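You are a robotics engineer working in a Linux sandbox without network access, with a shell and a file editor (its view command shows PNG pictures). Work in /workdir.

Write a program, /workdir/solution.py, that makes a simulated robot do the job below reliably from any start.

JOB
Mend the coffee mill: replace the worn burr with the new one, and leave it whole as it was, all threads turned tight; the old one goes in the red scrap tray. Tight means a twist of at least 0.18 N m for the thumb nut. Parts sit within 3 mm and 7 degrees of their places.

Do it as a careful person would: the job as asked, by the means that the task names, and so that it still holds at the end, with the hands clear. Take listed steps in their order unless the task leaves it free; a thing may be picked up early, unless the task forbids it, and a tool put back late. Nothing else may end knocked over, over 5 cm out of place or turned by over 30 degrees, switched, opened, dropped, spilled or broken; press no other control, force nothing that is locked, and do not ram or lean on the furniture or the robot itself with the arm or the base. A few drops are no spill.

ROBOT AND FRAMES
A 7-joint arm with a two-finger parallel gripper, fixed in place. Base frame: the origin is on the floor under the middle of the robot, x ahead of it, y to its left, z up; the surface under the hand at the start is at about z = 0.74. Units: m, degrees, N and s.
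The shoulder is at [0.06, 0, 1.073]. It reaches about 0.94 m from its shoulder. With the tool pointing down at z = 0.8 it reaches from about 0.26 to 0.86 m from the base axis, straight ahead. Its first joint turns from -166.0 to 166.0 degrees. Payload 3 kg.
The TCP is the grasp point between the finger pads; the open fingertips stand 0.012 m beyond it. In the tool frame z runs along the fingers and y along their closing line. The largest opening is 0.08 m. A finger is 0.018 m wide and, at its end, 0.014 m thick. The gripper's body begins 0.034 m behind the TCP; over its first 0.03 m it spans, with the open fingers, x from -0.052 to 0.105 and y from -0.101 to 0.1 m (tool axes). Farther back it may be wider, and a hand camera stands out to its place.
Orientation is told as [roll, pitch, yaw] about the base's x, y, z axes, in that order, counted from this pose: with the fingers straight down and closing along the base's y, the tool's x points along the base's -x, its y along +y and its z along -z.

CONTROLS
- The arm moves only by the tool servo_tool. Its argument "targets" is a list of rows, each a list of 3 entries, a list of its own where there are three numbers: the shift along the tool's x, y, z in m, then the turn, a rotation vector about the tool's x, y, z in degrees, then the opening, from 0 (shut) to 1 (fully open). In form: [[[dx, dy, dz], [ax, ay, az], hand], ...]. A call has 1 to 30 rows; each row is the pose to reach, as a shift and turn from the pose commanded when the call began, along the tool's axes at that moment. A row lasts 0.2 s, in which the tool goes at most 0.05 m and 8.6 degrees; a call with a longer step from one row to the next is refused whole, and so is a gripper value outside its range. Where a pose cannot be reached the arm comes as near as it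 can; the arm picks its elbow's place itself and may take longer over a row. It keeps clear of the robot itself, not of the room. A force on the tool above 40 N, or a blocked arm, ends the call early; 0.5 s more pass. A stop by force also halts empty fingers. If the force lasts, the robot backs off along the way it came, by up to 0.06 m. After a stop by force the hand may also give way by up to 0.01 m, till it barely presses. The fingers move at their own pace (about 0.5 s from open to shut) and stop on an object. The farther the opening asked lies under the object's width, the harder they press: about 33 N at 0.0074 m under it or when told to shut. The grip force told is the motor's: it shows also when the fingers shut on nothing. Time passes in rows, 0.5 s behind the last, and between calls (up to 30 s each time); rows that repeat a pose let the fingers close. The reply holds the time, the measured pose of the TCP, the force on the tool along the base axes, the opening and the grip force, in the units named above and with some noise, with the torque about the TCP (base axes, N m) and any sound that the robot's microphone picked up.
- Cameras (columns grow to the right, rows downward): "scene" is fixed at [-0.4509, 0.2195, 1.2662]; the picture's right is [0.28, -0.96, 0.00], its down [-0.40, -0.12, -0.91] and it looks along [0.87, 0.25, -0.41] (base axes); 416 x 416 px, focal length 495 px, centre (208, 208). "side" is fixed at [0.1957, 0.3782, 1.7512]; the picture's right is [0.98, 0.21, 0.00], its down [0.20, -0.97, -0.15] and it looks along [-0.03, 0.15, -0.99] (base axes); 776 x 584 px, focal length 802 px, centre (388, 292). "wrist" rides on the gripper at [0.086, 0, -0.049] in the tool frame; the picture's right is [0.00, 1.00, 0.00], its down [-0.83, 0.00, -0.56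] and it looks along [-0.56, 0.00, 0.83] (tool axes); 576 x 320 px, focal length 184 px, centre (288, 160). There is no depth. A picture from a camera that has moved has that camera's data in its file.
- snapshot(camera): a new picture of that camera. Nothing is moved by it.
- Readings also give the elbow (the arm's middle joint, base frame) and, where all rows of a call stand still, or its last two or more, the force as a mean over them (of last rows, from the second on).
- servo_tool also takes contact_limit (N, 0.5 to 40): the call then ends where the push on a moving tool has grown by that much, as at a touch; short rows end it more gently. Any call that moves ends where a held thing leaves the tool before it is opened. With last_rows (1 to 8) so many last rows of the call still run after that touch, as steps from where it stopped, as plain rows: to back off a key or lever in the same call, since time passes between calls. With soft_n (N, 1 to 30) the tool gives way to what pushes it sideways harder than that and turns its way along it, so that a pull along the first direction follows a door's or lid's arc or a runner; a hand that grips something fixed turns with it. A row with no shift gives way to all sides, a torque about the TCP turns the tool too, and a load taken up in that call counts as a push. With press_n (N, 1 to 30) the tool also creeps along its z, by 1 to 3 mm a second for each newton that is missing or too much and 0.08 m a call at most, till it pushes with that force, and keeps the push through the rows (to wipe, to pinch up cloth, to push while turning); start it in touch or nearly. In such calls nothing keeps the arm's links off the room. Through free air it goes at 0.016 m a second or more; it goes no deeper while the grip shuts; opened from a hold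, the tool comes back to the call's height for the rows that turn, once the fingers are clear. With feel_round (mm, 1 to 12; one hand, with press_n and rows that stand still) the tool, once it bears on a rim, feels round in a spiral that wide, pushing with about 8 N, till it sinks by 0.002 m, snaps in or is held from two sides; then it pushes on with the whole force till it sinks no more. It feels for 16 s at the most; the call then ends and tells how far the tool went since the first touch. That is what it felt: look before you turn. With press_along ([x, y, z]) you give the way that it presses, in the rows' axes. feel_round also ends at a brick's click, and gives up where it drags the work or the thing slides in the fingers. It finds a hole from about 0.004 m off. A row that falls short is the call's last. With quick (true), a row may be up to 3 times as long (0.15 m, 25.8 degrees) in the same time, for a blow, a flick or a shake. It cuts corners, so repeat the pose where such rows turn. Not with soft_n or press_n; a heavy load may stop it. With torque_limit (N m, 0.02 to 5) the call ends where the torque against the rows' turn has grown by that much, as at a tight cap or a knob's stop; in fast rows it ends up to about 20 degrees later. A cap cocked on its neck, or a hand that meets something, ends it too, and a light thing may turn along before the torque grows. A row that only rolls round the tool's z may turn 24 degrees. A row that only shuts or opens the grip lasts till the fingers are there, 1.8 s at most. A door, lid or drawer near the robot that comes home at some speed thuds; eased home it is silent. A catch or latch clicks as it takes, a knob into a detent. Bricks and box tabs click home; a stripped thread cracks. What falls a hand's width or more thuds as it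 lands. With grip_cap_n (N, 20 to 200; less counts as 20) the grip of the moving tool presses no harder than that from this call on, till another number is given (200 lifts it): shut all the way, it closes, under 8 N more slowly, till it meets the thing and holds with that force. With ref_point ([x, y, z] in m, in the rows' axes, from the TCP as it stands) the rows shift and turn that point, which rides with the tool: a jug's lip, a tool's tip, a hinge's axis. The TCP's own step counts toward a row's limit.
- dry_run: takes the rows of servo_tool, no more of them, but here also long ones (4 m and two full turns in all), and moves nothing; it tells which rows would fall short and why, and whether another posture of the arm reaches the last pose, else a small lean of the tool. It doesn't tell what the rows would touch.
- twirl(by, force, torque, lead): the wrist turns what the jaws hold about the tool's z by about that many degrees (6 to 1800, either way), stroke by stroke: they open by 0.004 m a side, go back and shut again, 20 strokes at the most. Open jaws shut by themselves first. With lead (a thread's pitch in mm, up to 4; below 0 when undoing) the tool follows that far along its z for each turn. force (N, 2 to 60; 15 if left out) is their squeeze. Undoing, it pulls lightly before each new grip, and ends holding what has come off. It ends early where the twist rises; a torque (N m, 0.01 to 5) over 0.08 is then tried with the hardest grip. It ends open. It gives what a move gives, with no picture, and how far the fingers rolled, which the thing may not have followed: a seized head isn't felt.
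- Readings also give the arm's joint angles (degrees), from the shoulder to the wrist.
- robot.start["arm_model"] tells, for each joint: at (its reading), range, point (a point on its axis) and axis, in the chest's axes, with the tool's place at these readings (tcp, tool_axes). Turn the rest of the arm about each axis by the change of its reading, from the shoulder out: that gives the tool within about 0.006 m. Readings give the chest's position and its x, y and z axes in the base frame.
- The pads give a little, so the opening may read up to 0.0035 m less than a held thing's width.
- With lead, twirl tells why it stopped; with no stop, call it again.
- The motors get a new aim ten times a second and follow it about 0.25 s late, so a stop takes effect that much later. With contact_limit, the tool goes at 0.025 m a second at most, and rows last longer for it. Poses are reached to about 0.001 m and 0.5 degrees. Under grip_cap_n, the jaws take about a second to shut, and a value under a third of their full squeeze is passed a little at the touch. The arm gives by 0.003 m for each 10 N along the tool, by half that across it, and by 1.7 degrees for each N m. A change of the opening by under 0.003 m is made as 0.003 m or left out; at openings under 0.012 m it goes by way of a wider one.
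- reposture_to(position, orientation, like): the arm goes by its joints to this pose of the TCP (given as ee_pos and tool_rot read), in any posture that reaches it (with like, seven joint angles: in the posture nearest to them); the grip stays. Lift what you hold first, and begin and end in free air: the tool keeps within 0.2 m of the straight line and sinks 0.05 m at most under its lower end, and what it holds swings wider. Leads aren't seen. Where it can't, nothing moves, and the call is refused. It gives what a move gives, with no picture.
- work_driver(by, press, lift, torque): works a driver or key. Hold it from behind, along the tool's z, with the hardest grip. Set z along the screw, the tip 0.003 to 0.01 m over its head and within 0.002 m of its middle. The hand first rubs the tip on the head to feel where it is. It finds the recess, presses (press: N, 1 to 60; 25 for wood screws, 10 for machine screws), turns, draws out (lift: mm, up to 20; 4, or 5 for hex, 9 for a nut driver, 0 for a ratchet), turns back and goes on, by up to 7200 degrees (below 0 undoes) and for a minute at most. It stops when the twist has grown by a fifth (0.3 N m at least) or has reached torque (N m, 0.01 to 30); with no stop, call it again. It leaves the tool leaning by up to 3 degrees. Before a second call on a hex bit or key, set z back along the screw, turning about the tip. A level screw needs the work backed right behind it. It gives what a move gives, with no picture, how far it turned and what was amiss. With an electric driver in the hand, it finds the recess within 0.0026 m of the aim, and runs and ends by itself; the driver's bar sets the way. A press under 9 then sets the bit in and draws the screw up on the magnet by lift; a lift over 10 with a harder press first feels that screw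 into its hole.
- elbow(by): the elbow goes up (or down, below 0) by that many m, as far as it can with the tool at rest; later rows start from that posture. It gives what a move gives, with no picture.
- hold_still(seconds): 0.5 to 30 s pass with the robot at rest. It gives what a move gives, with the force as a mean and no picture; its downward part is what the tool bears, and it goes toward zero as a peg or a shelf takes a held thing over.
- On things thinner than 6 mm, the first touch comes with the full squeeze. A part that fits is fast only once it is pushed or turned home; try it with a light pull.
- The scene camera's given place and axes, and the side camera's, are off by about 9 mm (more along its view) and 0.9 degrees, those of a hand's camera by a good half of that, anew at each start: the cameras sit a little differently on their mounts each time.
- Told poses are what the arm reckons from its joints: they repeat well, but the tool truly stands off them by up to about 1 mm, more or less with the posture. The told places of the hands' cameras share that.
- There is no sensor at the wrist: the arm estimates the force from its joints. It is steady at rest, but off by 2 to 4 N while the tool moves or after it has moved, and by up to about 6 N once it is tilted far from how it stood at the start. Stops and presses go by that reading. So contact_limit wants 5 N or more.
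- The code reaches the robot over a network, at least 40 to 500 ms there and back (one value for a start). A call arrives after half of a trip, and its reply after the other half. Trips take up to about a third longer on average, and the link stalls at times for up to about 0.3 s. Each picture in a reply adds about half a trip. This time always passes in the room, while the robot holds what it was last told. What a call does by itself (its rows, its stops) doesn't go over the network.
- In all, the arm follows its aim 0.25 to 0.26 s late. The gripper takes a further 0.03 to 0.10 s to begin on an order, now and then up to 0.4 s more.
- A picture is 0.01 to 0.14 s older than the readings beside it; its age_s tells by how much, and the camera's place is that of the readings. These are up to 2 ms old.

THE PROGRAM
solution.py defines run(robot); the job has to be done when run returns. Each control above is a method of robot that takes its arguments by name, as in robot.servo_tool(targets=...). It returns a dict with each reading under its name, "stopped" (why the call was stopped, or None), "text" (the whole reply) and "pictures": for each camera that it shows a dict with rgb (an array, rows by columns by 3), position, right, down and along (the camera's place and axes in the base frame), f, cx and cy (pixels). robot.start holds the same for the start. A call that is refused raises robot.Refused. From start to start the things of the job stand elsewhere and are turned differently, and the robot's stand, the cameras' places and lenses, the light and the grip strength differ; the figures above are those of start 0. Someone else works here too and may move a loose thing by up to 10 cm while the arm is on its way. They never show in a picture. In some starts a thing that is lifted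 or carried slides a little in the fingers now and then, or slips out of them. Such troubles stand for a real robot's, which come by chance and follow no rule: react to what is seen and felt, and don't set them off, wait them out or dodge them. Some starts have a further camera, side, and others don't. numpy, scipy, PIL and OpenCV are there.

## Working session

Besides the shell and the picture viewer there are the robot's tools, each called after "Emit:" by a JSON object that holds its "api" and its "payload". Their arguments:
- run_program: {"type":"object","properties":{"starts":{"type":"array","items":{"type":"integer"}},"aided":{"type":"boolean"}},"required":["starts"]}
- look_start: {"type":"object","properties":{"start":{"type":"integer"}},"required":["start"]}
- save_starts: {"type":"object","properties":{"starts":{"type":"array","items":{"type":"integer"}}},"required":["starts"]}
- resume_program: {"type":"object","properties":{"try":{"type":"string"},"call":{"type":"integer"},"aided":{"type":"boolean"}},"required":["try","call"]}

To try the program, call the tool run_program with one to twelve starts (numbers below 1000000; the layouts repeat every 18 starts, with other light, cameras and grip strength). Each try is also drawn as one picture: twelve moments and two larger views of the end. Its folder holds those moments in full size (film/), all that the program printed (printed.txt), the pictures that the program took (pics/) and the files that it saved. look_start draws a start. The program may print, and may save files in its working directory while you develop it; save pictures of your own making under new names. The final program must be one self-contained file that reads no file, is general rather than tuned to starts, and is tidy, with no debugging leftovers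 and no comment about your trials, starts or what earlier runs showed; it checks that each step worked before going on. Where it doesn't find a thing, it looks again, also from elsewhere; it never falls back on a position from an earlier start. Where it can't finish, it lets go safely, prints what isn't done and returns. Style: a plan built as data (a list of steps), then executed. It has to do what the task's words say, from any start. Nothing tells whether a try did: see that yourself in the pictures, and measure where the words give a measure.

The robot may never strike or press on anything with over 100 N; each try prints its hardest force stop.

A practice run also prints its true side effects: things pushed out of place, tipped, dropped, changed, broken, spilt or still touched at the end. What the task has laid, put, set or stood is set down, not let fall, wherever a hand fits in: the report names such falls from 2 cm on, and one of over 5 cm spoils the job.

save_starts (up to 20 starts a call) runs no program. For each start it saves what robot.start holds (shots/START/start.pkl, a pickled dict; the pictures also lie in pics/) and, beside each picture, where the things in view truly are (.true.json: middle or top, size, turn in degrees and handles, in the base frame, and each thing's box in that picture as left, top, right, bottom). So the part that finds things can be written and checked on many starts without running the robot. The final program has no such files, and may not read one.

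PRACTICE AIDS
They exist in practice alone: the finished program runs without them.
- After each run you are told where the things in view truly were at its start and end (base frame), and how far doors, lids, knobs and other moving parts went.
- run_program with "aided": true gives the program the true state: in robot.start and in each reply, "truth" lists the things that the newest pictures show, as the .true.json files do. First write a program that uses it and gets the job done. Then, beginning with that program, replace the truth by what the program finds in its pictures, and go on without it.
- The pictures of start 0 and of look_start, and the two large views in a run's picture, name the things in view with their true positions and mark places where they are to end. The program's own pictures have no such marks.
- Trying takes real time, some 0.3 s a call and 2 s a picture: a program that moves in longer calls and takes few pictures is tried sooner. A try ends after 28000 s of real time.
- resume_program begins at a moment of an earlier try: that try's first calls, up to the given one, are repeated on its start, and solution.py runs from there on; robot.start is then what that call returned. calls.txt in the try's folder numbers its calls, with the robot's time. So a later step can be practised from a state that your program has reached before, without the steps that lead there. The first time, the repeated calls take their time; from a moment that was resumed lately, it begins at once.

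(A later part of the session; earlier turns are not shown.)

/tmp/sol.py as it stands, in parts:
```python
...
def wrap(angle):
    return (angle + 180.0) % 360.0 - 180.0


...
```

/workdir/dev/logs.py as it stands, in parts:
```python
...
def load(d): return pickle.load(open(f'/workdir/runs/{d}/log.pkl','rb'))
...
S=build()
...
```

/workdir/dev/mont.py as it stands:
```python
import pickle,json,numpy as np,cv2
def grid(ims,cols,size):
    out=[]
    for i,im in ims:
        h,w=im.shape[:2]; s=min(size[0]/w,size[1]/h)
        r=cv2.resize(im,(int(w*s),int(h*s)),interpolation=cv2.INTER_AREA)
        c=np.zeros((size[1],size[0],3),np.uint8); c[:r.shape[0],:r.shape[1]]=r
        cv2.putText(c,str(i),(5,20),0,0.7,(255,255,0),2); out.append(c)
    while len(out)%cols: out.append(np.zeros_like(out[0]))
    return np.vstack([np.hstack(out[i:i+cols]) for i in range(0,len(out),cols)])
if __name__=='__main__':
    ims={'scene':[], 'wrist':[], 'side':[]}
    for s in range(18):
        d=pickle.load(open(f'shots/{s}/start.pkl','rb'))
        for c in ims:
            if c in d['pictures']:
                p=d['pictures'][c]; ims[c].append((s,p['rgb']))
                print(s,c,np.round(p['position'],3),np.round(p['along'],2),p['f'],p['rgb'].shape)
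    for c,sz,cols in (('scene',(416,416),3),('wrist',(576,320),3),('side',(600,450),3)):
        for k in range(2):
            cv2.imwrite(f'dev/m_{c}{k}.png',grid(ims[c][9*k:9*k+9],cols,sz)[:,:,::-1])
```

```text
truly, at the end (base frame, m): new burr middle [0.611, 0.309, 0.762], turned -77.0 degrees; mill crank middle [0.756, 0.298, 0.755], turned -14.0 degrees; thumb nut middle [0.462, 0.37, 0.747], turned 39.0 degrees; worn burr middle [0.481, 0.515, 0.766], turned -179.0 degrees; scrap top [0.48, 0.515, 0.744], turned 91.0 degrees; fermenting jar leaflet middle [0.65, 0.144, 0.873], turned 0.0 degrees; red scrap tray middle [0.48, 0.515, 0.75], turned 91.0 degrees
 (0.34, 98), (0.32, 98)] (0.6116 0.3077 0.7404 t0 y0)
  examine new burr [(0.46, 0), (0.44, 15), (0.35, 98)] ('(0.6111 0.3081 0.7404 t0 y-0)', array([0.6111, 0.3081, 0.7629])) TRUE c[0.611, 0.309, 0.762] t0 y-77.0
  plan_grasp stance 0.026 sw-60 lean-0 [0.611 0.308 0.783]
  spot new burr [(0.09, 0), (0.0, 0), (0.0, 0)] NO TRUE c[0.611, 0.309, 0.762] t0 y-77.0
  reach_for False 
  lying new burr [(0.56, 0), (0.35, 98), (0.29, 98)] (0.6116 0.3087 0.7404 t0 y-0)
  examine new burr [(0.52, 0), (0.34, 98), (0.29, 98)] ('(0.6116 0.3084 0.7404 t0 y0)', array([0.6116, 0.3084, 0.7629])) TRUE c[0.611, 0.309, 0.762] t0 y-77.0
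  plan_grasp stance 0.025 sw-60 lean-0 [0.612 0.308 0.783]
  spot new burr [(0.14, 0), (0.0, 0), (0.0, 0)] NO TRUE c[0.611, 0.309, 0.762] t0 y-77.0
  reach_for False 
  lying new burr [(0.57, 0), (0.35, 98), (0.33, 98)] (0.6116 0.3073 0.7404 t0 y0)
  examine new burr [(0.44, 0), (0.33, 98), (0.28, 98)] ('(0.6112 0.3080 0.7404 t0 y0)', array([0.6112, 0.308 , 0.7629])) TRUE c[0.611, 0.309, 0.762] t0 y-77.0
  plan_grasp stance 0.026 sw-60 lean-0 [0.611 0.308 0.783]
  spot new burr [(0.09, 0), (0.0, 0), (0.0, 0)] NO TRUE c[0.611, 0.309, 0.762] t0 y-77.0
  reach_for False 
  lying new burr [(0.63, 0), (0.35, 98), (0.32, 98)] (0.6117 0.3089 0.7404 t0 y-0)
  examine new burr [(0.45, 0), (0.37, 98), (0.3, 98)] ('(0.6113 0.3084 0.7404 t0 y-0)', array([0.6113, 0.3084, 0.7629])) TRUE c[0.611, 0.309, 0.762] t0 y-77.0
  plan_grasp stance 0.026 sw-60 lean-0 [0.611 0.308 0.783]
  spot new burr [(0.09, 0), (0.0, 0), (0.0, 0)] NO TRUE c[0.611, 0.309, 0.762] t0 y-77.0
  reach_for False 
  lying new burr [(0.55, 0), (0.36, 98), (0.33, 98)] (0.6122 0.3086 0.7404 t0 y-0)
  examine new burr [(0.5, 0), (0.33, 98), (0.29, 98)] ('(0.6113 0.3082 0.7404 t0 y0)', array([0.6113, 0.3082, 0.7629])) TRUE c[0.611, 0.309, 0.762] t0 y-77.0
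  plan_grasp stance 0.026 sw-60 lean-0 [0.611 0.308 0.783]
  spot new burr [(0.12, 0), (0.0, 0), (0.0, 0)] NO TRUE c[0.611, 0.309, 0.762] t0 y-77.0
  reach_for False 
  lying new burr [(0.58, 0), (0.34, 98), (0.32, 98)] (0.6117 0.3085 0.7404 t0 y-0)
  examine new burr [(0.47, 0), (0.44, 18), (0.36, 43)] ('(0.6109 0.3082 0.7404 t0 y-0)', array([0.6109, 0.3082, 0.7629])) TRUE c[0.611, 0.309, 0.762] t0 y-77.0
Stopped, as the new burr could not be taken. Not done: put the new burr on; put the crank on; put the thumb nut on; run the thumb nut down; tighten the thumb nut; check the mill; check the scrap tray.

# withdraw 914.0 real 2073 s, cpu 511 s

start 29: the program ran to its end; ended at 614 s after 308 calls; force stops 0; side effects: none; picture: runs/013_start29/film.png
truly, at the start (base frame, m): new burr middle [0.602, 0.192, 0.762], turned -90.0 degrees; mill crank middle [0.645, 0.292, 0.882], turned -75.0 degrees; thumb nut middle [0.636, 0.325, 0.89], turned -135.0 degrees; worn burr middle [0.636, 0.325, 0.844], turned -135.0 degrees; scrap top [0.491, 0.331, 0.744], turned -48.0 degrees
truly, at the end (base frame, m): new burr middle [0.636, 0.325, 0.844], turned -61.0 degrees; mill crank middle [0.645, 0.292, 0.882], turned -76.0 degrees; thumb nut middle [0.636, 0.325, 0.89], turned 162.0 degrees; worn burr middle [0.478, 0.35, 0.766], turned 176.0 degrees; scrap top [0.491, 0.331, 0.744], turned -48.0 degrees; red scrap tray middle [0.491, 0.331, 0.75], turned -48.0 degrees
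leaflet stand [(0.62, 0), (0.5, 0), (0.49, 0)] (0.8505 0.1388 0.7392 t0 y-45) 
  spot scrap tray [(0.74, 0), (0.41, 0), (0.39, 0)] (0.4918 0.3336 0.7392 t0 y132) 
  spot new burr [(0.47, 0), (0.24, 0), (0.16, 0)] (0.6018 0.1920 0.7392 t0 y0) 

# take thumb nut 43.7 -0.0 0.7 1.6 2.1 2.8 3.5 4.3 4.9 5.5 6.3 6.9 
# park thumb nut 197.5   carry stance 0.017 sw0 lean0 [0.48  0.206 0.754]
  short -0.0 (goal tilt 0)

# park crank 221.1   plan_grasp stance 0.011 sw0 lean-0 [0.636 0.326 0.881]
  on spindle crank 2.3 0.2
  carry stance 0.020 sw0 lean-0 [0.588 0.486 0.754]
  short 1.5 (goal tilt 0)

# scrap worn burr 255.4   plan_grasp stance 0.020 sw0 lean-0 [0.636 0.326 0.864]
  on spindle worn burr 0.5 
  carry stance 0.003 sw0 lean0 [0.477 0.35  0.786]
  hold moved [0.5 0.1 0.9] [-0.1  0.  -0. ]
  spot scrap tray [(0.53, 0), (0.29, 0), (0.21, 0)] (0.4877 0.3344 0.7392 t0 y133) 
  short -0.1 (goal tilt 0)

# put_on new burr 289.0   plan_grasp stance 0.011 sw0 lean-10 [0.602 0.192 0.783]
  spot new burr [(0.76, 0), (0.22, 0), (0.21, 0)] (0.6016 0.1931 0.7392 t0 y0) 
  carry stance 0.019 sw0 lean-10 [0.636 0.326 0.865]
  hold moved [-0.9 -0.1 -1. ] [ 0.1 -0.4 -0. ]
  short 0.8 (goal tilt 0)
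  felt z0.1261  it sank and bears again, or is held from 
  on spindle new burr 0.5 

# put_on crank 329.7   plan_grasp stance 0.009 sw0 lean10 [0.588 0.486 0.755]
  spot crank [(0.62, 0), (0.1, 0), (0.06, 0)] (0.5886 0.4864 0.7392 t0 y-30) 
  hold moved [-0.7 -0.1 -0.8] [ 0.1 -0.7 -0.1]
  short 0.9 (goal tilt 0)
  felt z0.1428  it sank and bears again, or is held from 
  on spindle crank 2.0 0.7

# put_on thumb nut 371.2   plan_grasp stance 0.000 sw0 lean-0 [0.48  0.206 0.754]
  spot thumb nut [(0.89, 0), (0.25, 0), (0.04, 0)] (0.4793 0.2065 0.7392 t0 y-0) 
  carry stance 0.000 sw0 lean0 [0.636 0.326 0.903]
  short -0.1 (goal tilt 0)
  on spindle thumb nut 5.9 

# run_down 403.5 8.5 8.0 6.8 6.6 5.7 5.0 4.4 3.6 2.8 2.2 1.5 0.9 0.7 
# tighten 554.9 0.6 0.34 0.25 0.14 0.15 0.11 0.11 0.34 0.28 0.30 0.18 0.04 0.04 0.20 0.28 0.40 0.35 0.27 0.11 0.14 0.07 0.19 0.21 0.26 0.23 0.13 0.19 -0.06 -0.06 0.20 0.41 0.51 
# check_mill 601.9   on spindle thumb nut -0.3 
  on spindle crank 1.1 -1.3

# check_scrap worn burr 603.7   spot scrap tray [(0.78, 0), (0.44, 0), (0.37, 0)] (0.4900 0.3314 0.7392 t0 y131) 
  spot worn burr [(0.66, 0), (0.13, 0), (-0.11, 0)] (0.4770 0.3502 0.7432 t0 y-0) 
The mill has its new burr, and the worn one is in the scrap tray.

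# withdraw 608.8 real 1243 s, cpu 79 s
```

```bash
cd /workdir/dev; cat > t27.py <<'EOF'
from logs import *
for s in range(18,30):
    log=load(f'013_start{s}')
    idle=[r['ft_torque'] for n,k,r in log if n=='servo_tool' and 'set_fingers' in k['stack'] and 'start_stroke' in k['stack']]
    idle=np.array(idle); F=np.array([r['ft_force'] for n,k,r in log if n=='servo_tool' and 'set_fingers' in k['stack'] and 'start_stroke' in k['stack']])
    g=[r['gripper_force'] for n,k,r in log if n=='servo_tool' and 'grip' in k['stack'] and k.get('grip_cap_n')==200]
    g2=[r['gripper_force'] for n,k,r in log if n=='servo_tool' and 'grip' in k['stack'] and k.get('grip_cap_n')==20]
    rd=[r['ft_torque'][2] for n,k,r in log if n=='servo_tool' and 'turn_nut' in k['stack'] and 'run_down' in k['stack']]
    print(s,'idle tz %.3f±%.3f'%(idle[:,2].mean(),idle[:,2].std()),'F sd',np.round(F.std(0),2),'grip',np.median(g),g2 and np.median(g2),'rundown',np.round(rd[-6:],2))
log=load('013_start22')
for i,(n,k,r) in enumerate(log):
    if ('tighten' in k.get('stack',[]) and i%6==0) or ('run_down' in k.get('stack',[]) and 'turn_nut' in k['stack']):
        T={x['name']:x for x in r.get('truth',[])}
        print(i,k['stack'][2:4],r.get('tool_rot',[0]*3)[2],r.get('ft_torque'),T['thumb nut']['yaw'],T['thumb nut']['centre'][2],T['mill crank']['yaw'],T['new burr']['yaw'])
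print(log[-20][2]['text'])
EOF
python t27.py
```

```text
18 idle tz -0.040±0.083 F sd [0.77 0.51 0.55] grip 44.0 [] rundown []
19 idle tz -0.052±0.047 F sd [0.55 0.46 0.65] grip 41.9 20.65 rundown [-0.04 -0.1  -0.13 -0.14  0.08  0.02]
20 idle tz -0.044±0.095 F sd [0.69 0.67 0.61] grip 35.0 20.3 rundown [-0.07 -0.22 -0.29  0.07 -0.03 -0.17]
21 idle tz 0.083±0.098 F sd [0.66 0.72 0.8 ] grip 39.1 18.1 rundown [ 0.16 -0.01 -0.08  0.18  0.17  0.25]
22 idle tz -0.140±0.076 F sd [0.76 0.98 0.83] grip 41.05 19.1 rundown [-0.22 -0.14 -0.31 -0.16 -0.12 -0.22]
23 idle tz 0.140±0.069 F sd [0.53 0.64 0.6 ] grip 36.95 17.4 rundown [0.15 0.14 0.28 0.09 0.26 0.22]
24 idle tz 0.048±0.060 F sd [0.86 0.78 0.98] grip 41.9 20.3 rundown [0.1  0.09 0.02 0.11 0.08 0.12]
25 idle tz -0.009±0.066 F sd [0.8  0.67 0.77] grip 37.1 17.65 rundown [-0.09  0.1  -0.03  0.01  0.03 -0.05]
26 idle tz 0.031±0.101 F sd [0.78 0.65 0.74] grip 45.0 17.6 rundown [ 0.07 -0.08  0.06  0.2  -0.13 -0.06]
27 idle tz 0.104±0.093 F sd [0.67 0.62 0.86] grip 43.1 16.700000000000003 rundown [0.19 0.13 0.03 0.01 0.21 0.36]
28 idle tz 0.020±0.073 F sd [0.64 0.95 0.86] grip 39.1 [] rundown []
29 idle tz 0.015±0.068 F sd [0.77 0.64 0.8 ] grip 33.0 19.3 rundown [ 0.02  0.13 -0.12 -0.17  0.01 -0.24]
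212 ['turn_nut', 'g'] 1.7 [-0.22, -0.25, -0.06] 76.0 0.897 15.0 -117.0
218 ['turn_nut', 'g'] 1.7 [-0.02, -0.07, -0.08] -125.0 0.897 15.0 -117.0
224 ['turn_nut', 'g'] 1.7 [-0.06, -0.15, -0.11] 35.0 0.896 15.0 -117.0
230 ['turn_nut', 'g'] 1.5 [-0.08, -0.11, -0.12] -164.0 0.895 15.0 -117.0
236 ['turn_nut', 'g'] 1.9 [-0.04, -0.19, -0.08] -5.0 0.894 15.0 -117.0
242 ['turn_nut', 'g'] 1.8 [0.08, -0.09, -0.2] 155.0 0.894 15.0 -117.0
248 ['turn_nut', 'g'] 1.7 [0.05, -0.04, -0.22] -44.0 0.893 15.0 -117.0
254 ['turn_nut', 'g'] 1.8 [-0.19, 0.16, -0.14] 114.0 0.892 15.0 -117.0
260 ['turn_nut', 'g'] 2.0 [-0.05, 0.0, -0.31] -85.0 0.892 15.0 -117.0
266 ['turn_nut', 'g'] 1.5 [-0.12, 0.07, -0.16] 76.0 0.891 15.0 -117.0
272 ['turn_nut', 'g'] 2.3 [-0.07, -0.16, -0.12] -100.0 0.89 15.0 -117.0
278 ['turn_nut', 'g'] 1.8 [0.04, -0.02, -0.22] -108.0 0.89 15.0 -117.0
288 ['turn_nut', 'g'] -161.3 [0.11, -0.08, 0.14] -112.0 0.89 14.0 -117.0
294 ['turn_nut', 'g'] 174.0 [0.2, 0.02, -0.2] -115.0 0.89 14.0 -117.0
300 ['turn_nut', 'g'] 150.2 [-0.07, -0.05, 0.04] -117.0 0.89 14.0 -117.0
306 ['turn_nut', 'g'] 126.4 [0.03, -0.2, 0.18] -118.0 0.89 13.0 -117.0
312 ['turn_nut', 'g'] 103.0 [0.14, -0.03, 0.14] -118.0 0.89 13.0 -117.0
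318 ['turn_nut', 'g'] 78.1 [-0.16, 0.15, -0.07] -119.0 0.89 13.0 -117.0
324 ['turn_nut', 'g'] 54.3 [-0.01, -0.16, -0.19] -120.0 0.89 13.0 -117.0
330 ['turn_nut', 'g'] 30.3 [0.14, -0.11, 0.01] -121.0 0.89 12.0 -118.0
336 ['turn_nut', 'g'] 6.6 [-0.01, -0.17, 0.15] -121.0 0.89 12.0 -118.0
342 ['grip', 'g'] -158.2 [0.06, 0.29, -0.11] -121.0 0.89 12.0 -118.0
348 ['turn_nut', 'g'] 178.3 [-0.04, -0.08, -0.1] -122.0 0.89 12.0 -118.0
354 ['turn_nut', 'g'] 154.5 [-0.2, 0.16, 0.1] -123.0 0.89 12.0 -118.0
360 ['turn_nut', 'g'] 130.6 [0.0, -0.18, 0.13] -123.0 0.89 11.0 -118.0
366 ['turn_nut', 'g'] 106.1 [-0.15, 0.19, -0.16] -124.0 0.89 11.0 -118.0
372 ['turn_nut', 'g'] 82.3 [-0.14, -0.13, -0.05] -124.0 0.89 11.0 -118.0
378 ['let_go', 'tighten'] 66.0 [-0.02, 0.25, -0.16] -125.0 0.89 11.0 -118.0
clock: 655.8
ee_pos: [0.3816, 0.4952, 0.8982]
tool_rot: [-0.3, -0.1, 94.9]
ft_force: [5.2, 1.9, -0.7]
ft_torque: [0.0, 0.32, 0.18]
grip_width: 0.0247
gripper_force: 40.9
joint angles: [64.3, 20.5, -7.4, 118.6, 3.7, 40.9, -40.4]
elbow: [0.1509, 0.1641, 1.34]
joints allow a turn about the tool's z of: [190.0, -210.0]
chest position: [0.0002, 0.0001, 1.073]
chest axes: [[1.0, 0.0, -0.0002], [0.0, 1.0, -0.0001], [0.0002, 0.0001, 1.0]]
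```

```bash
cd /workdir; grep -l twirl runs/*/calls.txt; for r in 003 004 005 006 007 008; do echo "== $r"; ls runs/${r}_start7 | tr '\n' ' '; grep -c . runs/${r}_start7/calls.txt; head -c 1500 runs/${r}_start7/printed.txt; done
```

```text
runs/002_start7/calls.txt
runs/003_start7/calls.txt
runs/004_start7/calls.txt
runs/005_start7/calls.txt
runs/006_start7/calls.txt
runs/007_start7/calls.txt
runs/008_start7/calls.txt
== 003
calls.txt film film.png pics printed.txt shots.pkl solution.py 18
['stopped', 'text', 'clock', 'ee_pos', 'tool_rot', 'ft_force', 'mean force', 'ft_torque', 'grip_width', 'gripper_force', 'joint angles', 'elbow', 'chest position', 'chest axes', 'fingers rolled', 'strokes', 'truth', 'pictures', 'arm_model']
## twirl {'by': -720, 'force': 25, 'lead': -1.5} pics [] 
 clock: 138.2
ee_pos: [0.1202, 0.5796, 0.9044]
tool_rot: [0.8, -0.3, -49.5]
ft_force: [-0.2, -1.2, -0.5]
mean force: [-0.19, -1.12, -0.5]
ft_torque: [0.22, -0.02, 0.09]
grip_width: 0.04
gripper_force: 0.0
joint angles: [22.3, 42.2, 67.0, 116.9, -49.8, 55.4, -194.5]
elbow: [0.2499, 0.16, 1.285]
chest position: [0.0, -0.0, 1.0731]
chest axes: [[1.0, 0.0, 0.0], [0.0, 1.0, 0.0], [0.0, 0.0, 1.0]]
fingers rolled: -720.0
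strokes: 5
   T thumb nut [0.12, 0.58, 0.896] 62.0 0 [0.888, 0.903]
   T mill crank [0.151, 0.562, 0.881] -29.0 4 [0.862, 0.899]
## twirl {'by': -720, 'force': 25, 'lead': -1.5} pics [] 
 clock: 195.9
ee_pos: [0.1197, 0.5798, 0.9121]
tool_rot: [0.9, -0.1, -48.7]
ft_force: [-0.2, -2.1, -1.5]
ft_torque: [0.2, -0.02, -0.05]
grip_width: 0.0247
gripper_force: 23.7
joint angles: [21.4, 42.0, 68.3, 116.9, -49.5, 56.0, -195.2]
elbow: [0.25, 0.1569, 1.287]
chest position: [0.0, -0.0, 1.0731]
chest axes: [[1.0, 0.0, 0.0], [0.0, 1.0, 0.0], [0.0, 0.0, 1.0]]
fingers rolled: -720.0
strokes: 5
stopped: it has come off its thread and is still held
   T thumb nut [0.12, 0.58, 0.904] 56.0 2 [0.896, 0.912]
   T mill crank [0.151, 0.562, 0.881] -29.0 4 [0.862, 0.899]
== 004
calls.txt film film.png pics printed.txt shots.pkl solution.py 64
# servo_tool 197.4 [0.1201, 0.5803, 0.9504] [-0.1, 0.2, -30.2] F [1.3, -1.1, 0.8] T [0.1, 0.08, -0.1] w 0.0244 39.2 None
   T thumb nut [0.12, 0.581, 0.942] 74.0 1 [0.934, 0.949]
# servo_tool 199.2 [-0.0205, 0.619, 0.9491] [0.1, -0.2, -29.8] F [-0.3, -0.9, -0.1] T [0.2, -0.02, 0.01] w 0.0244 39.2 None
# servo_tool 201.0 [-0.0202, 0.6201, 0.7802] [0.1, -0.2, -29.9] F [0.1, -1.0, 1.0] T [0.12, 0.0, 0.08] w 0.0244 38.9 None
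## servo_tool {'contact_limit': 6} pics [] 
 clock: 203.0
ee_pos: [-0.0199, 0.6199, 0.7561]
tool_rot: [0.0, 0.3, -29.9]
ft_force: [1.3, -0.4, 1.0]
ft_torque: [-0.01, 0.08, 0.05]
grip_width: 0.0244
gripper_force: 39.1
joint angles: [43.7, 70.0, 60.7, 102.4, -73.8, 58.3, -194.0]
elbow: [0.235, 0.2669, 1.143]
joints allow a turn about the tool's z of: [360.0, -10.0]
chest position: [0.0, -0.0, 1.0731]
chest axes: [[1.0, 0.0, 0.0], [0.0, 1.0, 0.0], [0.0, 0.0, 1.0]]
stopped in row 2: the force on the tool changed by as much as was asked; the commanded pose now lies on the row's line, as far along as the tool got
   T thumb nut [-0.02, 0.62, 0.748] 75.0 0 [0.74, 0.755]
# servo_tool 204.4 [-0.0199, 0.6199, 0.7561] [0.0, 0.3, -29.9] F [1.3, 0.1, 0.2] T [0.0, 0.07, 0.05] w 0.0395 0.0 None
# servo_tool 205.6 [-0.0206, 0.6204, 0.7996] [0.0, -0.2, -29.8] F [1.3, -1.9, 0.5] T [0.09, 0.07, -0.02] w 0.0395 0.0 None
   T thumb nut [-0.02, 0.62, 0.747] 75.0 0 [0.74, 0.755]
# servo_tool 207.2 [-0.0201, 0.6209, 0.9504] [0.1, -0.1, -30.3] F [0.1, -0.6, 1.2] T [0.16, -0.18, 0.01]== 005
calls.txt film film.png pics printed.txt shots.pkl solution.py 83
# servo_tool 251.0 [0.1192, 0.5798, 1.0] [-0.1, -0.1, -29.8] F [1.0, -1.1, -0.2] T [0.09, -0.07, 0.17] w 0.0476 0.0 None
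## reposture_to {'position': [0.201, 0.712, 0.98], 'orientation': [0, 0, -121.5], 'like': [79, 20, 0, 100, 0, 60, -160]} pics [] 
 clock: 254.5
ee_pos: [0.2006, 0.7118, 0.9805]
tool_rot: [0.1, 0.0, -121.6]
ft_force: [0.3, -1.2, 0.5]
ft_torque: [0.11, -0.09, 0.17]
grip_width: 0.0476
gripper_force: 0.1
joint angles: [76.4, 36.8, 3.3, 78.4, -2.3, 64.9, -158.4]
elbow: [0.115, 0.249, 1.277]
chest position: [0.0, -0.0, 1.0731]
chest axes: [[1.0, 0.0, 0.0], [0.0, 1.0, 0.0], [0.0, 0.0, 1.0]]
# servo_tool 256.1 [0.201, 0.7125, 0.8391] [0.1, 0.0, -121.6] F [-0.8, -1.3, -0.6] T [0.09, -0.26, 0.07] w 0.0476 0.0 None
# servo_tool 257.5 [0.2013, 0.7115, 0.7801] [-0.3, -0.1, -121.0] F [1.1, 0.4, 0.4] T [-0.03, 0.07, 0.11] w 0.0476 0.0 None
# servo_tool 259.4 [0.201, 0.7118, 0.7804] [0.2, -0.1, -121.9] F [2.5, -0.3, 1.0] T [-0.05, 0.15, 0.15] w 0.0196 40.3 None
   T new burr [0.201, 0.712, 0.763] 84.0 0 [0.74, 0.785]
# servo_tool 261.2 [0.201, 0.7108, 0.9594] [0.0, 0.2, -121.5] F [0.2, 0.1, -1.4] T [0.04, -0.09, 0.02] w 0.0196 39.3 None
# servo_tool 262.8 [0.1222, 0.5803, 0.9605] [-0.2, 0.1, -121.4] F [1.4, -0.4, -1.3] T [0.05, 0.09, 0.04] w 0.0196 40.2 None
   T new burr [0.122, 0.581, 0.943] 84.0 0 [0.92, 0.965]
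# servo_tool 263.8 [0.122, 0.5798, 0.9401] [-0.1, -0.1, -121.4] F [1.8, -0.7, 0.3] T [0.05, 0.13, 0.06] w 0.0196 40.1 None
   T new burr [0.122, 0.58, 0.922] 84.== 006
calls.txt film film.png pics printed.txt shots.pkl solution.py 115
# servo_tool 275.3 [0.1201, 0.5802, 0.8621] [-0.1, 0.4, -121.4] F [0.9, -0.9, -0.1] T [0.08, 0.02, 0.06] w 0.0396 0.0 None
# servo_tool 276.7 [0.1199, 0.5804, 0.9704] [-0.1, 0.2, -121.4] F [0.5, -0.8, 0.9] T [0.11, -0.03, 0.02] w 0.0396 0.1 None
# servo_tool 279.8 [0.12, 0.5795, 0.9696] [0.1, 0.0, 150.0] F [0.3, -1.0, 0.3] T [0.14, -0.03, 0.15] w 0.0396 0.0 None
# servo_tool 281.6 [0.0309, 0.7302, 0.9692] [0.1, 0.0, 150.1] F [-0.6, -2.6, -0.1] T [0.33, -0.27, 0.04] w 0.0396 0.0 None
# servo_tool 283.3 [0.0321, 0.7285, 0.7996] [-0.1, 0.2, 149.6] F [-0.9, -0.4, 1.2] T [-0.05, -0.06, 0.23] w 0.0396 0.1 None
# servo_tool 285.2 [0.0316, 0.7299, 0.7549] [-0.1, 0.2, 150.1] F [-0.8, -2.0, 1.1] T [0.21, -0.1, 0.06] w 0.0396 0.0 None
# servo_tool 286.9 [0.0312, 0.73, 0.7549] [0.0, -0.2, 150.1] F [1.3, -1.3, 0.4] T [0.12, 0.06, -0.02] w 0.0215 39.8 None
   T mill crank [0.062, 0.712, 0.756] -30.0 0 [0.74, 0.771]
# servo_tool 288.8 [0.0314, 0.7301, 0.9301] [0.1, -0.1, 150.1] F [1.2, -0.6, -0.2] T [0.0, -0.01, 0.09] w 0.0215 40.7 None
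# servo_tool 290.5 [0.1198, 0.5795, 0.9305] [0.1, -0.1, 150.1] F [0.3, -0.8, -0.9] T [0.01, -0.07, -0.05] w 0.0215 40.0 None
# servo_tool 291.4 [0.12, 0.5801, 0.9141] [0.1, 0.3, 149.6] F [-0.2, -1.8, 0.3] T [0.29, -0.07, 0.04] w 0.0215 39.6 None
   T mill crank [0.15, 0.562, 0.915] -31.0 0 [0.9, 0.931]
## servo_tool {'contact_limit': 6} pics [] 
 clock: 296.1 | ee_pos: [0.1199, 0.5803, 0.8815] | tool_rot: [-0.1, 0.2, 150.1] | ft_force: [-0.3, -1.0, -0.2] | f== 007
calls.txt film film.png pics printed.txt shots.pkl solution.py 125
# servo_tool 302.2 [0.1201, 0.5797, 0.9697] [-0.1, 0.0, 59.9] F [0.4, -1.7, 0.4] T [0.1, -0.02, -0.02] w 0.0404 0.0 None
# servo_tool 304.5 [0.1204, 0.5797, 0.9697] [-0.1, 0.0, 0.0] F [-0.2, 0.0, 1.9] T [-0.03, -0.09, -0.02] w 0.0404 0.1 None
# servo_tool 306.2 [-0.0205, 0.6195, 0.9506] [-0.1, -0.1, 0.1] F [-0.3, 0.4, 0.0] T [-0.03, -0.1, 0.04] w 0.0404 0.0 None
# servo_tool 307.8 [-0.0205, 0.6212, 0.7994] [0.1, 0.0, 0.1] F [0.7, -0.8, -0.3] T [0.04, -0.08, 0.08] w 0.0404 0.0 None
# servo_tool 309.6 [-0.0195, 0.6203, 0.7553] [0.1, 0.0, 0.1] F [0.2, -1.5, 2.0] T [0.12, 0.0, 0.18] w 0.0404 0.0 None
# servo_tool 311.5 [-0.0195, 0.6203, 0.7552] [0.1, 0.0, -0.4] F [0.0, -0.1, 2.2] T [0.02, 0.0, 0.11] w 0.0244 40.2 None
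   T thumb nut [-0.02, 0.62, 0.748] 75.0 0 [0.74, 0.755]
# servo_tool 313.4 [-0.0199, 0.6199, 0.9303] [0.0, 0.3, 0.0] F [0.1, -0.5, -0.4] T [0.02, 0.04, 0.12] w 0.0244 39.8 None
# servo_tool 317.3 [0.1204, 0.5803, 0.9301] [-0.1, 0.1, 119.9] F [-0.6, -0.8, -1.4] T [0.04, 0.0, -0.03] w 0.0244 40.7 None
# servo_tool 318.3 [0.1197, 0.5795, 0.9149] [-0.1, 0.1, 120.4] F [0.1, -1.5, 0.2] T [0.15, -0.11, 0.04] w 0.0244 40.2 None
   T thumb nut [0.12, 0.579, 0.907] -165.0 0 [0.899, 0.915]
## servo_tool {'contact_limit': 6} pics [] 
 clock: 320.2 | ee_pos: [0.1198, 0.5808, 0.9059] | tool_rot: [-0.1, 0.0, 120.4] | ft_force: [-0.4, -1.2, 0.7] | ft_torque: [0.03, 0.1, 0.14] | grip_width: 0.0244 | gripper_force: 40.2 | joint angles: [80.0, 18.7, 4.2, 119.8, -2.1, 41.4, -34.8] | s== 008
calls.txt film film.png pics printed.txt shots.pkl solution.py 167
# servo_tool 469.1 [0.1205, 0.5799, 0.8975] [-0.2, -0.3, 150.2] F [-0.3, -2.5, 0.1] T [0.26, -0.08, -0.08] w 0.0387 0.0 None
# servo_tool 470.1 [0.1195, 0.5803, 0.8966] [0.1, 0.2, 153.3] F [1.4, -1.5, 0.2] T [0.21, 0.14, -0.02] w 0.0387 0.1 None
# servo_tool 471.2 [0.1195, 0.5804, 0.8968] [0.1, 0.2, 151.0] F [0.2, -0.9, 1.1] T [0.14, 0.07, 0.03] w 0.0387 0.1 None
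# servo_tool 472.4 [0.1196, 0.5804, 0.8968] [0.1, 0.2, 149.2] F [0.9, -1.2, 2.5] T [0.13, 0.07, 0.04] w 0.0387 0.0 None
# servo_tool 473.5 [0.1197, 0.5803, 0.8967] [0.1, 0.2, 147.3] F [0.5, 0.0, 0.3] T [0.0, -0.03, 0.01] w 0.0387 0.0 None
# servo_tool 475.3 [0.1197, 0.5803, 0.8966] [0.1, 0.1, 147.0] F [-0.7, -0.6, 0.3] T [-0.02, -0.13, 0.08] w 0.0247 40.2 None
# servo_tool 476.4 [0.1197, 0.5803, 0.8966] [0.1, 0.1, 143.4] F [1.0, 0.2, -0.7] T [-0.05, 0.08, 0.07] w 0.0247 39.6 None
# servo_tool 477.6 [0.1197, 0.5803, 0.8966] [0.1, 0.1, 139.1] F [0.9, -0.5, 0.3] T [0.08, 0.03, 0.1] w 0.0247 40.1 None
   T thumb nut [0.12, 0.58, 0.89] -174.0 0 [0.883, 0.898]
# servo_tool 478.9 [0.1197, 0.5803, 0.8966] [0.1, 0.1, 135.4] F [0.4, -0.7, 0.4] T [0.14, 0.09, 0.18] w 0.0247 40.2 None
# servo_tool 480.0 [0.1198, 0.5804, 0.8966] [0.1, 0.1, 131.5] F [-0.7, -1.8, 2.5] T [0.14, -0.23, 0.15] w 0.0247 40.1 None
   T thumb nut [0.12, 0.58, 0.89] 179.0 0 [0.883, 0.898]
# servo_tool 481.3 [0.1198, 0.5804, 0.8966] [0.1, 0.0, 127.5] F [0.5, -1.5, 0.3] T [0.08, -0.05, 0.23] w 0.0247 39.9 None
# servo_tool 482.4 [0.1198, 0.5804, 0.8966] [0.0
```

```bash
cd /workdir; grep -n -A22 "## twirl" runs/007_start7/printed.txt | cut -c1-600 | head -40; echo ======; sed -n 11,60p runs/008_start7/printed.txt | cut -c1-170; tail -5 runs/008_start7/calls.txt | cut -c1-200;  grep twirl runs/008_start7/calls.txt | cut -c1-200
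```

```text
15:## twirl {'by': 720, 'force': 20, 'lead': 1.25, 'torque': 0.25} pics [] 
16- clock: 369.0 | ee_pos: [0.1198, 0.5802, 0.9038] | tool_rot: [-0.2, -0.1, 119.7] | ft_force: [0.0, -1.2, 0.3] | mean force: [0.03, -1.17, 0.34] | ft_torque: [0.15, 0.05, 0.1] | grip_width: 0.0387 | gripper_force: 0.1 | joint angles: [55.8, 21.5, 29.0, 119.7, -15.4, 42.2, -25.2] | fingers rolled: 720.0 | strokes: 6
17-   T thumb nut [0.12, 0.58, 0.895] -165.0 0 [0.888, 0.903]
18-   T mill crank [0.151, 0.562, 0.881] -30.0 4 [0.861, 0.9]
19:## twirl {'by': 720, 'force': 20, 'lead': 1.25, 'torque': 0.25} pics [] 
20- clock: 418.4 | ee_pos: [0.1199, 0.5802, 0.9017] | tool_rot: [-0.8, -0.1, 119.4] | ft_force: [0.8, -1.8, -0.9] | mean force: [0.85, -1.82, -0.94] | ft_torque: [0.04, 0.06, 0.03] | grip_width: 0.0387 | gripper_force: 0.1 | joint angles: [49.4, 23.2, 35.7, 119.7, -20.9, 42.4, -21.0] | fingers rolled: 720.0 | strokes: 6
21-   T thumb nut [0.12, 0.58, 0.893] -165.0 0 [0.885, 0.9]
22-   T mill crank [0.151, 0.562, 0.881] -30.0 4 [0.861, 0.9]
23:## twirl {'by': 720, 'force': 20, 'lead': 1.25, 'torque': 0.25} pics [] 
24- clock: 467.6 | ee_pos: [0.12, 0.5801, 0.8975] | tool_rot: [-1.3, 0.1, 118.9] | ft_force: [-0.4, -0.5, 0.3] | mean force: [-0.42, -0.53, 0.29] | ft_torque: [0.04, -0.01, 0.04] | grip_width: 0.0387 | gripper_force: 0.1 | joint angles: [48.4, 24.0, 36.7, 119.7, -22.9, 42.3, -19.0] | fingers rolled: 720.0 | strokes: 6
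25-   T thumb nut [0.12, 0.58, 0.89] -166.0 0 [0.883, 0.898]
26-   T mill crank [0.15, 0.563, 0.882] -30.0 0 [0.867, 0.898]
27:## twirl {'by': 720, 'force': 20, 'lead': 1.25, 'torque': 0.25} pics [] 
28- clock: 534.0 | ee_pos: [0.12, 0.5805, 0.8973] | tool_rot: [-0.6, -0.1, 128.3] | ft_force: [0.0, -0.4, 0.4] | mean force: [-0.15, -0.15, 0.38] | ft_torque: [0.1, -0.01, -0.01] | grip_width: 0.0387 | gripper_force: 0.0 | joint angles: [46.1, 24.9, 39.1, 119.5, -23.5, 42.6, -28.2] | fingers rolled: 309.0 | strokes: 9
29-   T thumb nut [0.12, 0.58, 0.89] 174.0 0 [0.883, 0.898]
30-   T mill crank [0.15, 0.562, 0.882] -31.0 0 [0.867, 0.898]
31:## twirl {'by': 720, 'force': 20, 'lead': 1.25, 'torque': 0.25} pics [] 
32- clock: 587.7 | ee_pos: [0.1197, 0.5793, 0.8978] | tool_rot: [0.0, 0.1, -117.8] | ft_force: [1.6, -0.8, 1.6] | mean force: [1.58, -0.89, 1.6] | ft_torque: [0.19, -0.01, 0.08] | grip_width: 0.039 | gripper_force: 0.0 | joint angles: [28.6, 35.3, 58.5, 117.9, -40.5, 49.5, -131.6] | fingers rolled: 486.0 | strokes: 7 | stopped: the twist at the wrist rose to the torque asked for
33-   T thumb nut [0.12, 0.58, 0.89] 171.0 0 [0.883, 0.898]
34-   T mill crank [0.149, 0.562, 0.882] -32.0 0 [0.867, 0.898]
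======
# servo_tool 480.0 [0.1198, 0.5804, 0.8966] [0.1, 0.1, 131.5] F [-0.7, -1.8, 2.5] T [0.14, -0.23, 0.15] w 0.0247 40.1 None
   T thumb nut [0.12, 0.58, 0.89] 179.0 0 [0.883, 0.898]
# servo_tool 481.3 [0.1198, 0.5804, 0.8966] [0.1, 0.0, 127.5] F [0.5, -1.5, 0.3] T [0.08, -0.05, 0.23] w 0.0247 39.9 None
# servo_tool 482.4 [0.1198, 0.5804, 0.8966] [0.0, 0.2, 123.6] F [-1.0, -1.9, 2.0] T [0.11, -0.18, 0.3] w 0.0247 40.1 None
   T thumb nut [0.12, 0.58, 0.89] 171.0 0 [0.883, 0.898]
# servo_tool 483.6 [0.1198, 0.5804, 0.8965] [0.0, 0.2, 119.6] F [-0.7, 2.0, -1.5] T [-0.16, -0.27, 0.28] w 0.0247 39.7 None
# servo_tool 484.8 [0.1198, 0.5805, 0.8965] [0.0, 0.2, 115.6] F [0.2, -2.1, -0.9] T [0.29, -0.13, 0.39] w 0.0248 40.5 None
   T thumb nut [0.12, 0.58, 0.89] 166.0 0 [0.883, 0.898]
# servo_tool 486.1 [0.1197, 0.5807, 0.8965] [0.0, 0.2, 111.5] F [1.1, -1.0, 0.8] T [0.22, -0.01, 0.32] w 0.0251 40.0 None
# servo_tool 487.2 [0.1199, 0.5803, 0.8965] [0.0, 0.1, 107.6] F [0.2, -0.3, 0.0] T [0.05, 0.05, 0.37] w 0.0252 40.0 None
   T thumb nut [0.12, 0.58, 0.89] 165.0 0 [0.883, 0.898]
# servo_tool 488.4 [0.1199, 0.5804, 0.8965] [0.0, 0.2, 103.5] F [0.8, -0.6, 0.1] T [0.15, 0.01, 0.47] w 0.0252 40.3 None
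# servo_tool 489.6 [0.1199, 0.5804, 0.8965] [0.0, 0.1, 99.2] F [-0.6, -0.6, 1.7] T [0.1, -0.09, 0.11] w 0.0251 40.1 None
   T thumb nut [0.12, 0.58, 0.89] 165.0 0 [0.883, 0.898]
# servo_tool 490.8 [0.1199, 0.5803, 0.8964] [0.0, 0.2, 94.8] F [-1.0, -1.0, 1.0] T [0.05, -0.06, -0.12] w 0.0248 39.7 None
# servo_tool 492.0 [0.1199, 0.5804, 0.8964] [0.0, 0.2, 91.3] F [1.0, 0.1, 0.5] T [0.0, 0.01, 0.11] w 0.0247 40.1 None
   T thumb nut [0.12, 0.58, 0.89] 165.0 0 [0.883, 0.898]
# servo_tool 493.2 [0.12, 0.5805, 0.8964] [0.0, 0.2, 87.8] F [-0.2, 0.2, 1.3] T [-0.11, 0.09, 0.43] w 0.0247 40.2 None
# servo_tool 494.4 [0.12, 0.5803, 0.8965] [0.0, 0.2, 83.5] F [-0.7, -0.6, 0.6] T [0.14, 0.08, 0.4] w 0.025 40.3 None
   T thumb nut [0.12, 0.58, 0.89] 164.0 0 [0.883, 0.898]
# servo_tool 495.6 [0.12, 0.5803, 0.8965] [0.0, 0.2, 79.5] F [-0.3, -1.3, 0.2] T [0.17, -0.06, 0.34] w 0.0251 39.6 None
# servo_tool 496.8 [0.12, 0.5803, 0.8965] [0.0, 0.2, 75.2] F [0.1, -0.2, -0.8] T [0.07, 0.1, 0.31] w 0.0252 40.4 None
   T thumb nut [0.12, 0.58, 0.89] 164.0 0 [0.883, 0.898]
# servo_tool 498.1 [0.12, 0.5803, 0.8965] [0.0, 0.1, 71.4] F [-0.2, -1.5, -0.7] T [0.17, -0.04, 0.11] w 0.0252 39.9 None
# servo_tool 499.2 [0.12, 0.5803, 0.8964] [0.0, 0.1, 67.2] F [0.9, -0.3, 1.1] T [0.1, 0.16, 0.11] w 0.025 40.2 None
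   T thumb nut [0.12, 0.58, 0.89] 164.0 0 [0.883, 0.898]
# servo_tool 500.4 [0.1203, 0.5804, 0.8965] [0.0, 0.1, 63.1] F [-0.6, -0.1, 0.0] T [-0.01, -0.21, 0.12] w 0.0248 40.4 None
# servo_tool 501.6 [0.1203, 0.5805, 0.8965] [-0.1, 0.2, 59.4] F [4.6, -3.4, 0.1] T [0.27, 0.28, 0.13] w 0.0247 39.7 None
   T thumb nut [0.12, 0.58, 0.89] 164.0 0 [0.883, 0.898]
# hold_still 502.8 [0.1203, 0.5805, 0.8965] [-0.1, 0.2, 59.4] F [4.6, -3.7, 0.2] T [0.23, 0.18, 0.12] w 0.0247 40.3 None
# hold_still 503.8 [0.1203, 0.5805, 0.8965] [-0.2, 0.2, 59.3] F [5.1, -3.8, 0.9] T [0.09, 0.25, 0.0] w 0.0247 40.1 None
# hold_still 504.9 [0.1203, 0.5805, 0.8965] [-0.2, 0.2, 59.3] F [5.0, -4.1, 1.0] T [0.07, 0.1, 0.09] w 0.0247 40.6 None
# servo_tool 507.0 [0.1203, 0.5805, 0.8965] [-0.2, 0.2, 59.3] F [1.0, -1.9, 0.8] T [0.19, 0.06, 0.03] w 0.0396 0.1 None
# servo_tool 508.2 [0.1196, 0.5805, 0.8968] [-0.2, 0.2, 55.2] F [-1.5, -3.6, 0.7] T [0.36, -0.24, -0.08] w 0.0396 0.1 None
# servo_tool 509.3 [0.1199, 0.5804, 0.8966] [-0.2, 0.2, 51.1] F [1.0, -1.2, -0.9] T [0.09, 0.1, 0.05] w 0.0396 0.1 None
# servo_tool 510.5 [0.1197, 0.5805, 0.8966] [-0.2, 0.2, 46.9] F [-0.4, -1.1, -0.9] T [0.1, -0.08, 0.03] w 0.0396 0.0 None
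   T thumb nut [0.12, 0.58, 0.89] 164.0 0 [0.883, 0.898]
   T mill crank [0.15, 0.562, 0.882] -31.0 0 [0.867, 0.898]
   T new burr [0.12, 0.58, 0.844] 83.0 0 [0.822, 0.867]
163 507.0 s servo_tool
164 508.2 s servo_tool
165 509.3 s servo_tool
166 510.5 s servo_tool
167 510.5 s snapshot
14 79.4 s twirl
15 138.2 s twirl
17 195.9 s twirl
116 369.0 s twirl
118 418.4 s twirl
120 467.6 s twirl
```

```bash
cd /workdir/dev; cat > t27.py <<'EOF'
from logs import *
for s in range(19,30):
    log=load(f'013_start{s}')
    def tr(r): 
        T={x['name']:x for x in r.get('truth',[])}; return T['thumb nut']['yaw'],T['mill crank']['yaw']
    rd=[(r['ft_torque'][2],tr(r)) for n,k,r in log if n=='servo_tool' and 'turn_nut' in k['stack'] and 'run_down' in k['stack']]
    ti=[(r['ft_torque'][2],tr(r)) for n,k,r in log if n=='servo_tool' and 'turn_nut' in k['stack'] and 'tighten' in k['stack']]
    if not rd: continue
    base=np.median([a for a,_ in rd[:-1]]); x=np.array([a for a,_ in ti])-base
    m=np.convolve(x,np.ones(3)/3,'valid'); k=np.argmax(m>=.23)+2 if (m>=.23).any() else -1
    y=np.unwrap([rd[-1][1][0]]+[t[0] for _,t in ti],period=360); y=y[0]-y[1:]
    print(s,'base %.2f sd %.2f'%(base,np.std([a for a,_ in rd[:-1]])),'last strokes turned',[int(-S.wrap(b[1][0]-a[1][0])%360) for a,b in zip(rd[-4:],rd[-3:])],'trigger',k,'of',len(x),'nut turned',y[[k,min(k+4,len(y)-1),-1]],'crank',rd[0][1][1],ti[min(k+4,len(y)-1)][1][1],ti[-1][1][1], [r['text'].split('sound')[1][:40] for n,k,r in log if 'sound' in r.get('text','')])
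    if s in (20,26): print(' '.join('%.0f:%.2f'%(a,b) for a,b in zip(y,x)))
EOF
python t27.py; grep -h -B3 -A8 SLIP ../runs/013_start20/printed.txt | cut -c1-180 | head -40
```

```text
19 base -0.10 sd 0.08 last strokes turned [199, 190, 2] trigger 4 of 15 nut turned [4. 7. 8.] crank 17.0 16.0 16.0 []
20 base -0.03 sd 0.13 last strokes turned [200, 199, 201] trigger 49 of 79 nut turned [184. 185. 191.] crank 14.0 11.0 10.0 []
4:-0.13 7:0.12 11:-0.01 15:-0.03 19:0.00 23:0.00 27:0.05 31:0.08 35:-0.04 39:-0.03 43:-0.20 47:-0.23 51:-0.15 55:0.00 59:0.08 64:0.03 67:-0.18 71:-0.04 75:-0.05 79:0.06 83:-0.20 87:0.00 91:-0.07 95:-0.05 99:0.02 103:-0.10 107:0.21 111:0.01 115:0.00 119:-0.08 123:0.09 127:0.02 131:-0.15 135:0.03 139:-0.12 143:-0.11 147:0.11 151:-0.20 155:0.17 159:0.02 163:0.09 167:0.03 169:0.08 169:0.01 169:-0.11 172:0.15 175:0.10 179:0.28 182:0.30 184:0.29 185:-0.06 185:0.16 185:-0.15 185:0.08 185:0.27 187:0.22 188:0.25 188:0.22 189:0.14 189:0.08 189:0.06 189:0.13 189:0.29 189:0.12 189:0.10 190:0.04 190:0.08 190:0.01 190:0.05 190:-0.29 190:0.20 190:0.41 191:0.26 191:0.08 191:0.14 191:0.02 191:0.14 191:0.09 191:0.34
21 base 0.07 sd 0.11 last strokes turned [199, 187, 2] trigger 4 of 7 nut turned [5. 6. 6.] crank -76.0 -76.0 -76.0 []
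22 base -0.12 sd 0.07 last strokes turned [199, 176, 8] trigger 2 of 84 nut turned [ 7.  7. 17.] crank 15.0 14.0 11.0 []
23 base 0.21 sd 0.06 last strokes turned [200, 180, 5] trigger 6 of 7 nut turned [5. 5. 5.] crank -75.0 -76.0 -76.0 []
24 base 0.07 sd 0.04 last strokes turned [178, 13, 3] trigger 2 of 14 nut turned [3. 5. 6.] crank 16.0 15.0 14.0 []
25 base -0.02 sd 0.08 last strokes turned [199, 187, 3] trigger 3 of 5 nut turned [1. 4. 4.] crank -30.0 -30.0 -30.0 []
26 base 0.07 sd 0.11 last strokes turned [200, 197, 201] trigger -1 of 37 nut turned [148.  16. 148.] crank 16.0 15.0 14.0 []
4:0.10 8:-0.08 12:0.06 16:-0.08 20:0.04 24:-0.01 28:-0.16 32:0.17 36:0.16 40:0.20 44:0.14 48:0.04 52:-0.01 56:-0.07 60:0.01 64:-0.22 68:-0.09 72:-0.13 76:-0.14 80:0.00 84:-0.08 88:-0.07 92:0.09 96:-0.05 100:-0.07 104:-0.07 108:-0.04 112:-0.12 116:0.06 120:0.18 124:0.14 128:-0.15 132:0.07 136:0.20 140:0.10 144:0.11 148:0.22
27 base 0.04 sd 0.12 last strokes turned [201, 188, 19] trigger 4 of 21 nut turned [ 8. 11. 12.] crank 15.0 14.0 13.0 []
29 base 0.01 sd 0.09 last strokes turned [200, 199, 51] trigger 2 of 31 nut turned [0. 1. 5.] crank -74.0 -74.0 -76.0 []
  spot new burr [(0.74, 0), (0.25, 0), (0.22, 0)] (0.5422 0.4789 0.7400 t0 y0) 
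  carry stance 0.020 sw0 lean-0 [0.383 0.495 0.865]
The new burr slipped out of the fingers.
  SLIP new burr at 0.155 from mill, z 0.192 clock 300.2 TRUE c[0.514, 0.399, 0.757] t93 y-21.0
  lying new burr [(0.45, 98), (0.32, 98), (0.29, 98)] (0.5445 0.4095 0.7562 t98 y59)
  examine new burr [(0.49, 98), (0.34, 98), (0.31, 98)] ('(0.5432 0.4110 0.7562 t98 y60)', array([0.5322, 0.3916, 0.753 ])) TRUE c[0.531, 0.393, 0.753] t99 y-24.0
  plan_grasp None
  plan_grasp stance 0.094 sw0 lean-12 [0.53  0.388 0.762]
  carry stance 0.113 sw0 lean60 [0.239 0.627 0.774]
  short 2.6 (goal tilt 26)
  examine new burr [(0.58, 0), (0.31, 98), (0.18, 98)] ('(0.2299 0.6323 0.7400 t0 y0)', array([0.2299, 0.6323, 0.7625])) TRUE c[0.229, 0.633, 0.762] t0 y32.0
  plan_grasp stance 0.000 sw0 lean-0 [0.23  0.632 0.783]
--
# put_on crank 572.9   plan_grasp stance 0.009 sw0 lean-0 [0.307 0.659 0.754]
  spot crank [(0.75, 0), (0.41, 0), (0.39, 0)] (0.3070 0.6570 0.7400 t0 y74) 
The crank slipped out of the fingers.
  SLIP crank at 0.052 from mill, z 0.188 clock 603.9 TRUE c[0.394, 0.595, 0.757] t76 y46.0
  examine crank [(0.46, 90), (0.42, 90), (0.27, 90)] NO TRUE c[0.392, 0.597, 0.753] t72 y38.0
  lying crank [(0.6, 90), (0.44, 90), (0.42, 90)] (0.3551 0.5863 0.7512 t90 y39)
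  examine crank [(0.49, 90), (0.42, 90), (0.38, 90)] NO TRUE c[0.392, 0.597, 0.753] t72 y38.0
  lying crank [(0.38, 90), (0.31, 0), (0.3, 90)] (0.3553 0.5889 0.7512 t90 y38)
  lying crank [(0.08, 90)] (0.4827 0.3040 0.7512 t90 y-171)
  lying crank [(0.29, 90), (0.28, 90), (0.28, 90)] (0.4283 0.4476 0.7512 t90 y49)
  lying crank [(0.37, 90), (0.34, 0), (0.31, 168)] (0.3575 0.5819 0.7512 t90 y42)
  lying crank [(0.5, 90), (0.38, 0), (0.36, 90)] (0.3556 0.5861 0.7512 t90 y38)
```

```bash
cd /workdir/dev; cat > t28.py <<'EOF'
from logs import *
import matplotlib; matplotlib.use('Agg')
EOF
python -c "import matplotlib" 2>&1; cat > t28.py <<'EOF'
from logs import *
for s in range(19,30):
    log=load(f'013_start{s}')
    rd=[r['grip_width'] for n,k,r in log if n=='servo_tool' and 'run_down' in k['stack'] and ('turn_nut' in k['stack'] or 'grip' in k['stack'])]
    ti=[r['grip_width'] for n,k,r in log if n=='servo_tool' and 'tighten' in k['stack'] and ('turn_nut' in k['stack'] or 'grip' in k['stack'])]
    f=lambda v:''.join(str(int(np.clip(round((x-.0244)*1e4),0,9))) for x in v)
    if rd: print(s,f(rd),f(ti))
log=load('013_start26')
print([ (r['joint angles'][6],r['ft_torque'][2]) for n,k,r in log if n=='servo_tool' and 'tighten' in k['stack']][:12])
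for s in (26,20,22):
  log=load(f'013_start{s}')
  print(s,[ (round(r['joint angles'][6]),r['ft_torque'][2]) for n,k,r in log if n=='servo_tool' and 'run_down' in k['stack']][:22])
EOF
python t28.py
```

```text
Traceback (most recent call last):
  File "<string>", line 1, in <module>
    import matplotlib
ModuleNotFoundError: No module named 'matplotlib'
19 888844998488884488984888 6420022468622024
20 88994488884488994488 888888888888888888888888888888888888888888884222222886222246884222468642224888422
21 998488994488984498884889 84000448
22 559999559999559999559597 33357753113777511157775111577731135777311377751115753113777511157773113577531137775111
23 889844888844888844889884 88444444
24 84888844888844889944848949 411144884111448
25 998588995588995588985888 852222
26 55999955999955999955 88888888888888888888888888888888888888
27 999499994499949994999499 4311133488431134884313
29 749974779944779944779944 47774222477742247777422477774224
[(-142.5, 0.01), (-145.1, 0.27), (-142.8, -0.02), (-142.8, -0.01), (-139.8, 0.17), (-135.8, -0.01), (-132.0, 0.13), (-128.2, -0.01), (-124.4, 0.11), (-120.4, 0.06), (-116.5, -0.09), (-113.0, 0.24)]
26 [(-100, -0.1), (-143, 0.08), (-143, 0.06), (-143, 0.06), (45, 0.15), (45, -0.02), (-135, -0.09), (-144, -0.06), (-144, 0.04), (46, -0.02), (46, 0.0), (-135, 0.06), (-143, -0.01), (-143, -0.01), (46, 0.11), (45, -0.05), (-134, 0.16), (-144, 0.13), (-143, 0.08), (46, 0.2), (46, 0.23), (-135, 0.24)]
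20 [(-93, -0.09), (-144, -0.04), (-144, -0.12), (-144, -0.13), (45, -0.01), (45, -0.12), (-134, -0.09), (-143, -0.14), (-143, -0.21), (-143, -0.23), (45, 0.09), (45, 0.14), (-134, -0.17), (-144, -0.13), (-144, -0.04), (-144, 0.0), (45, -0.21), (45, -0.05), (-134, 0.03), (-144, -0.05), (-144, -0.05), (45, 0.01)]
22 [(-56, -0.12), (-144, -0.28), (-144, -0.26), (-144, -0.24), (45, -0.06), (46, -0.05), (-134, -0.1), (-143, -0.12), (-143, -0.12), (45, -0.08), (45, -0.1), (-134, -0.29), (-143, -0.18), (-143, -0.2), (46, -0.11), (45, -0.1), (-134, -0.17), (-143, -0.24), (-143, -0.28), (46, -0.12), (46, -0.11), (-135, -0.11)]
```

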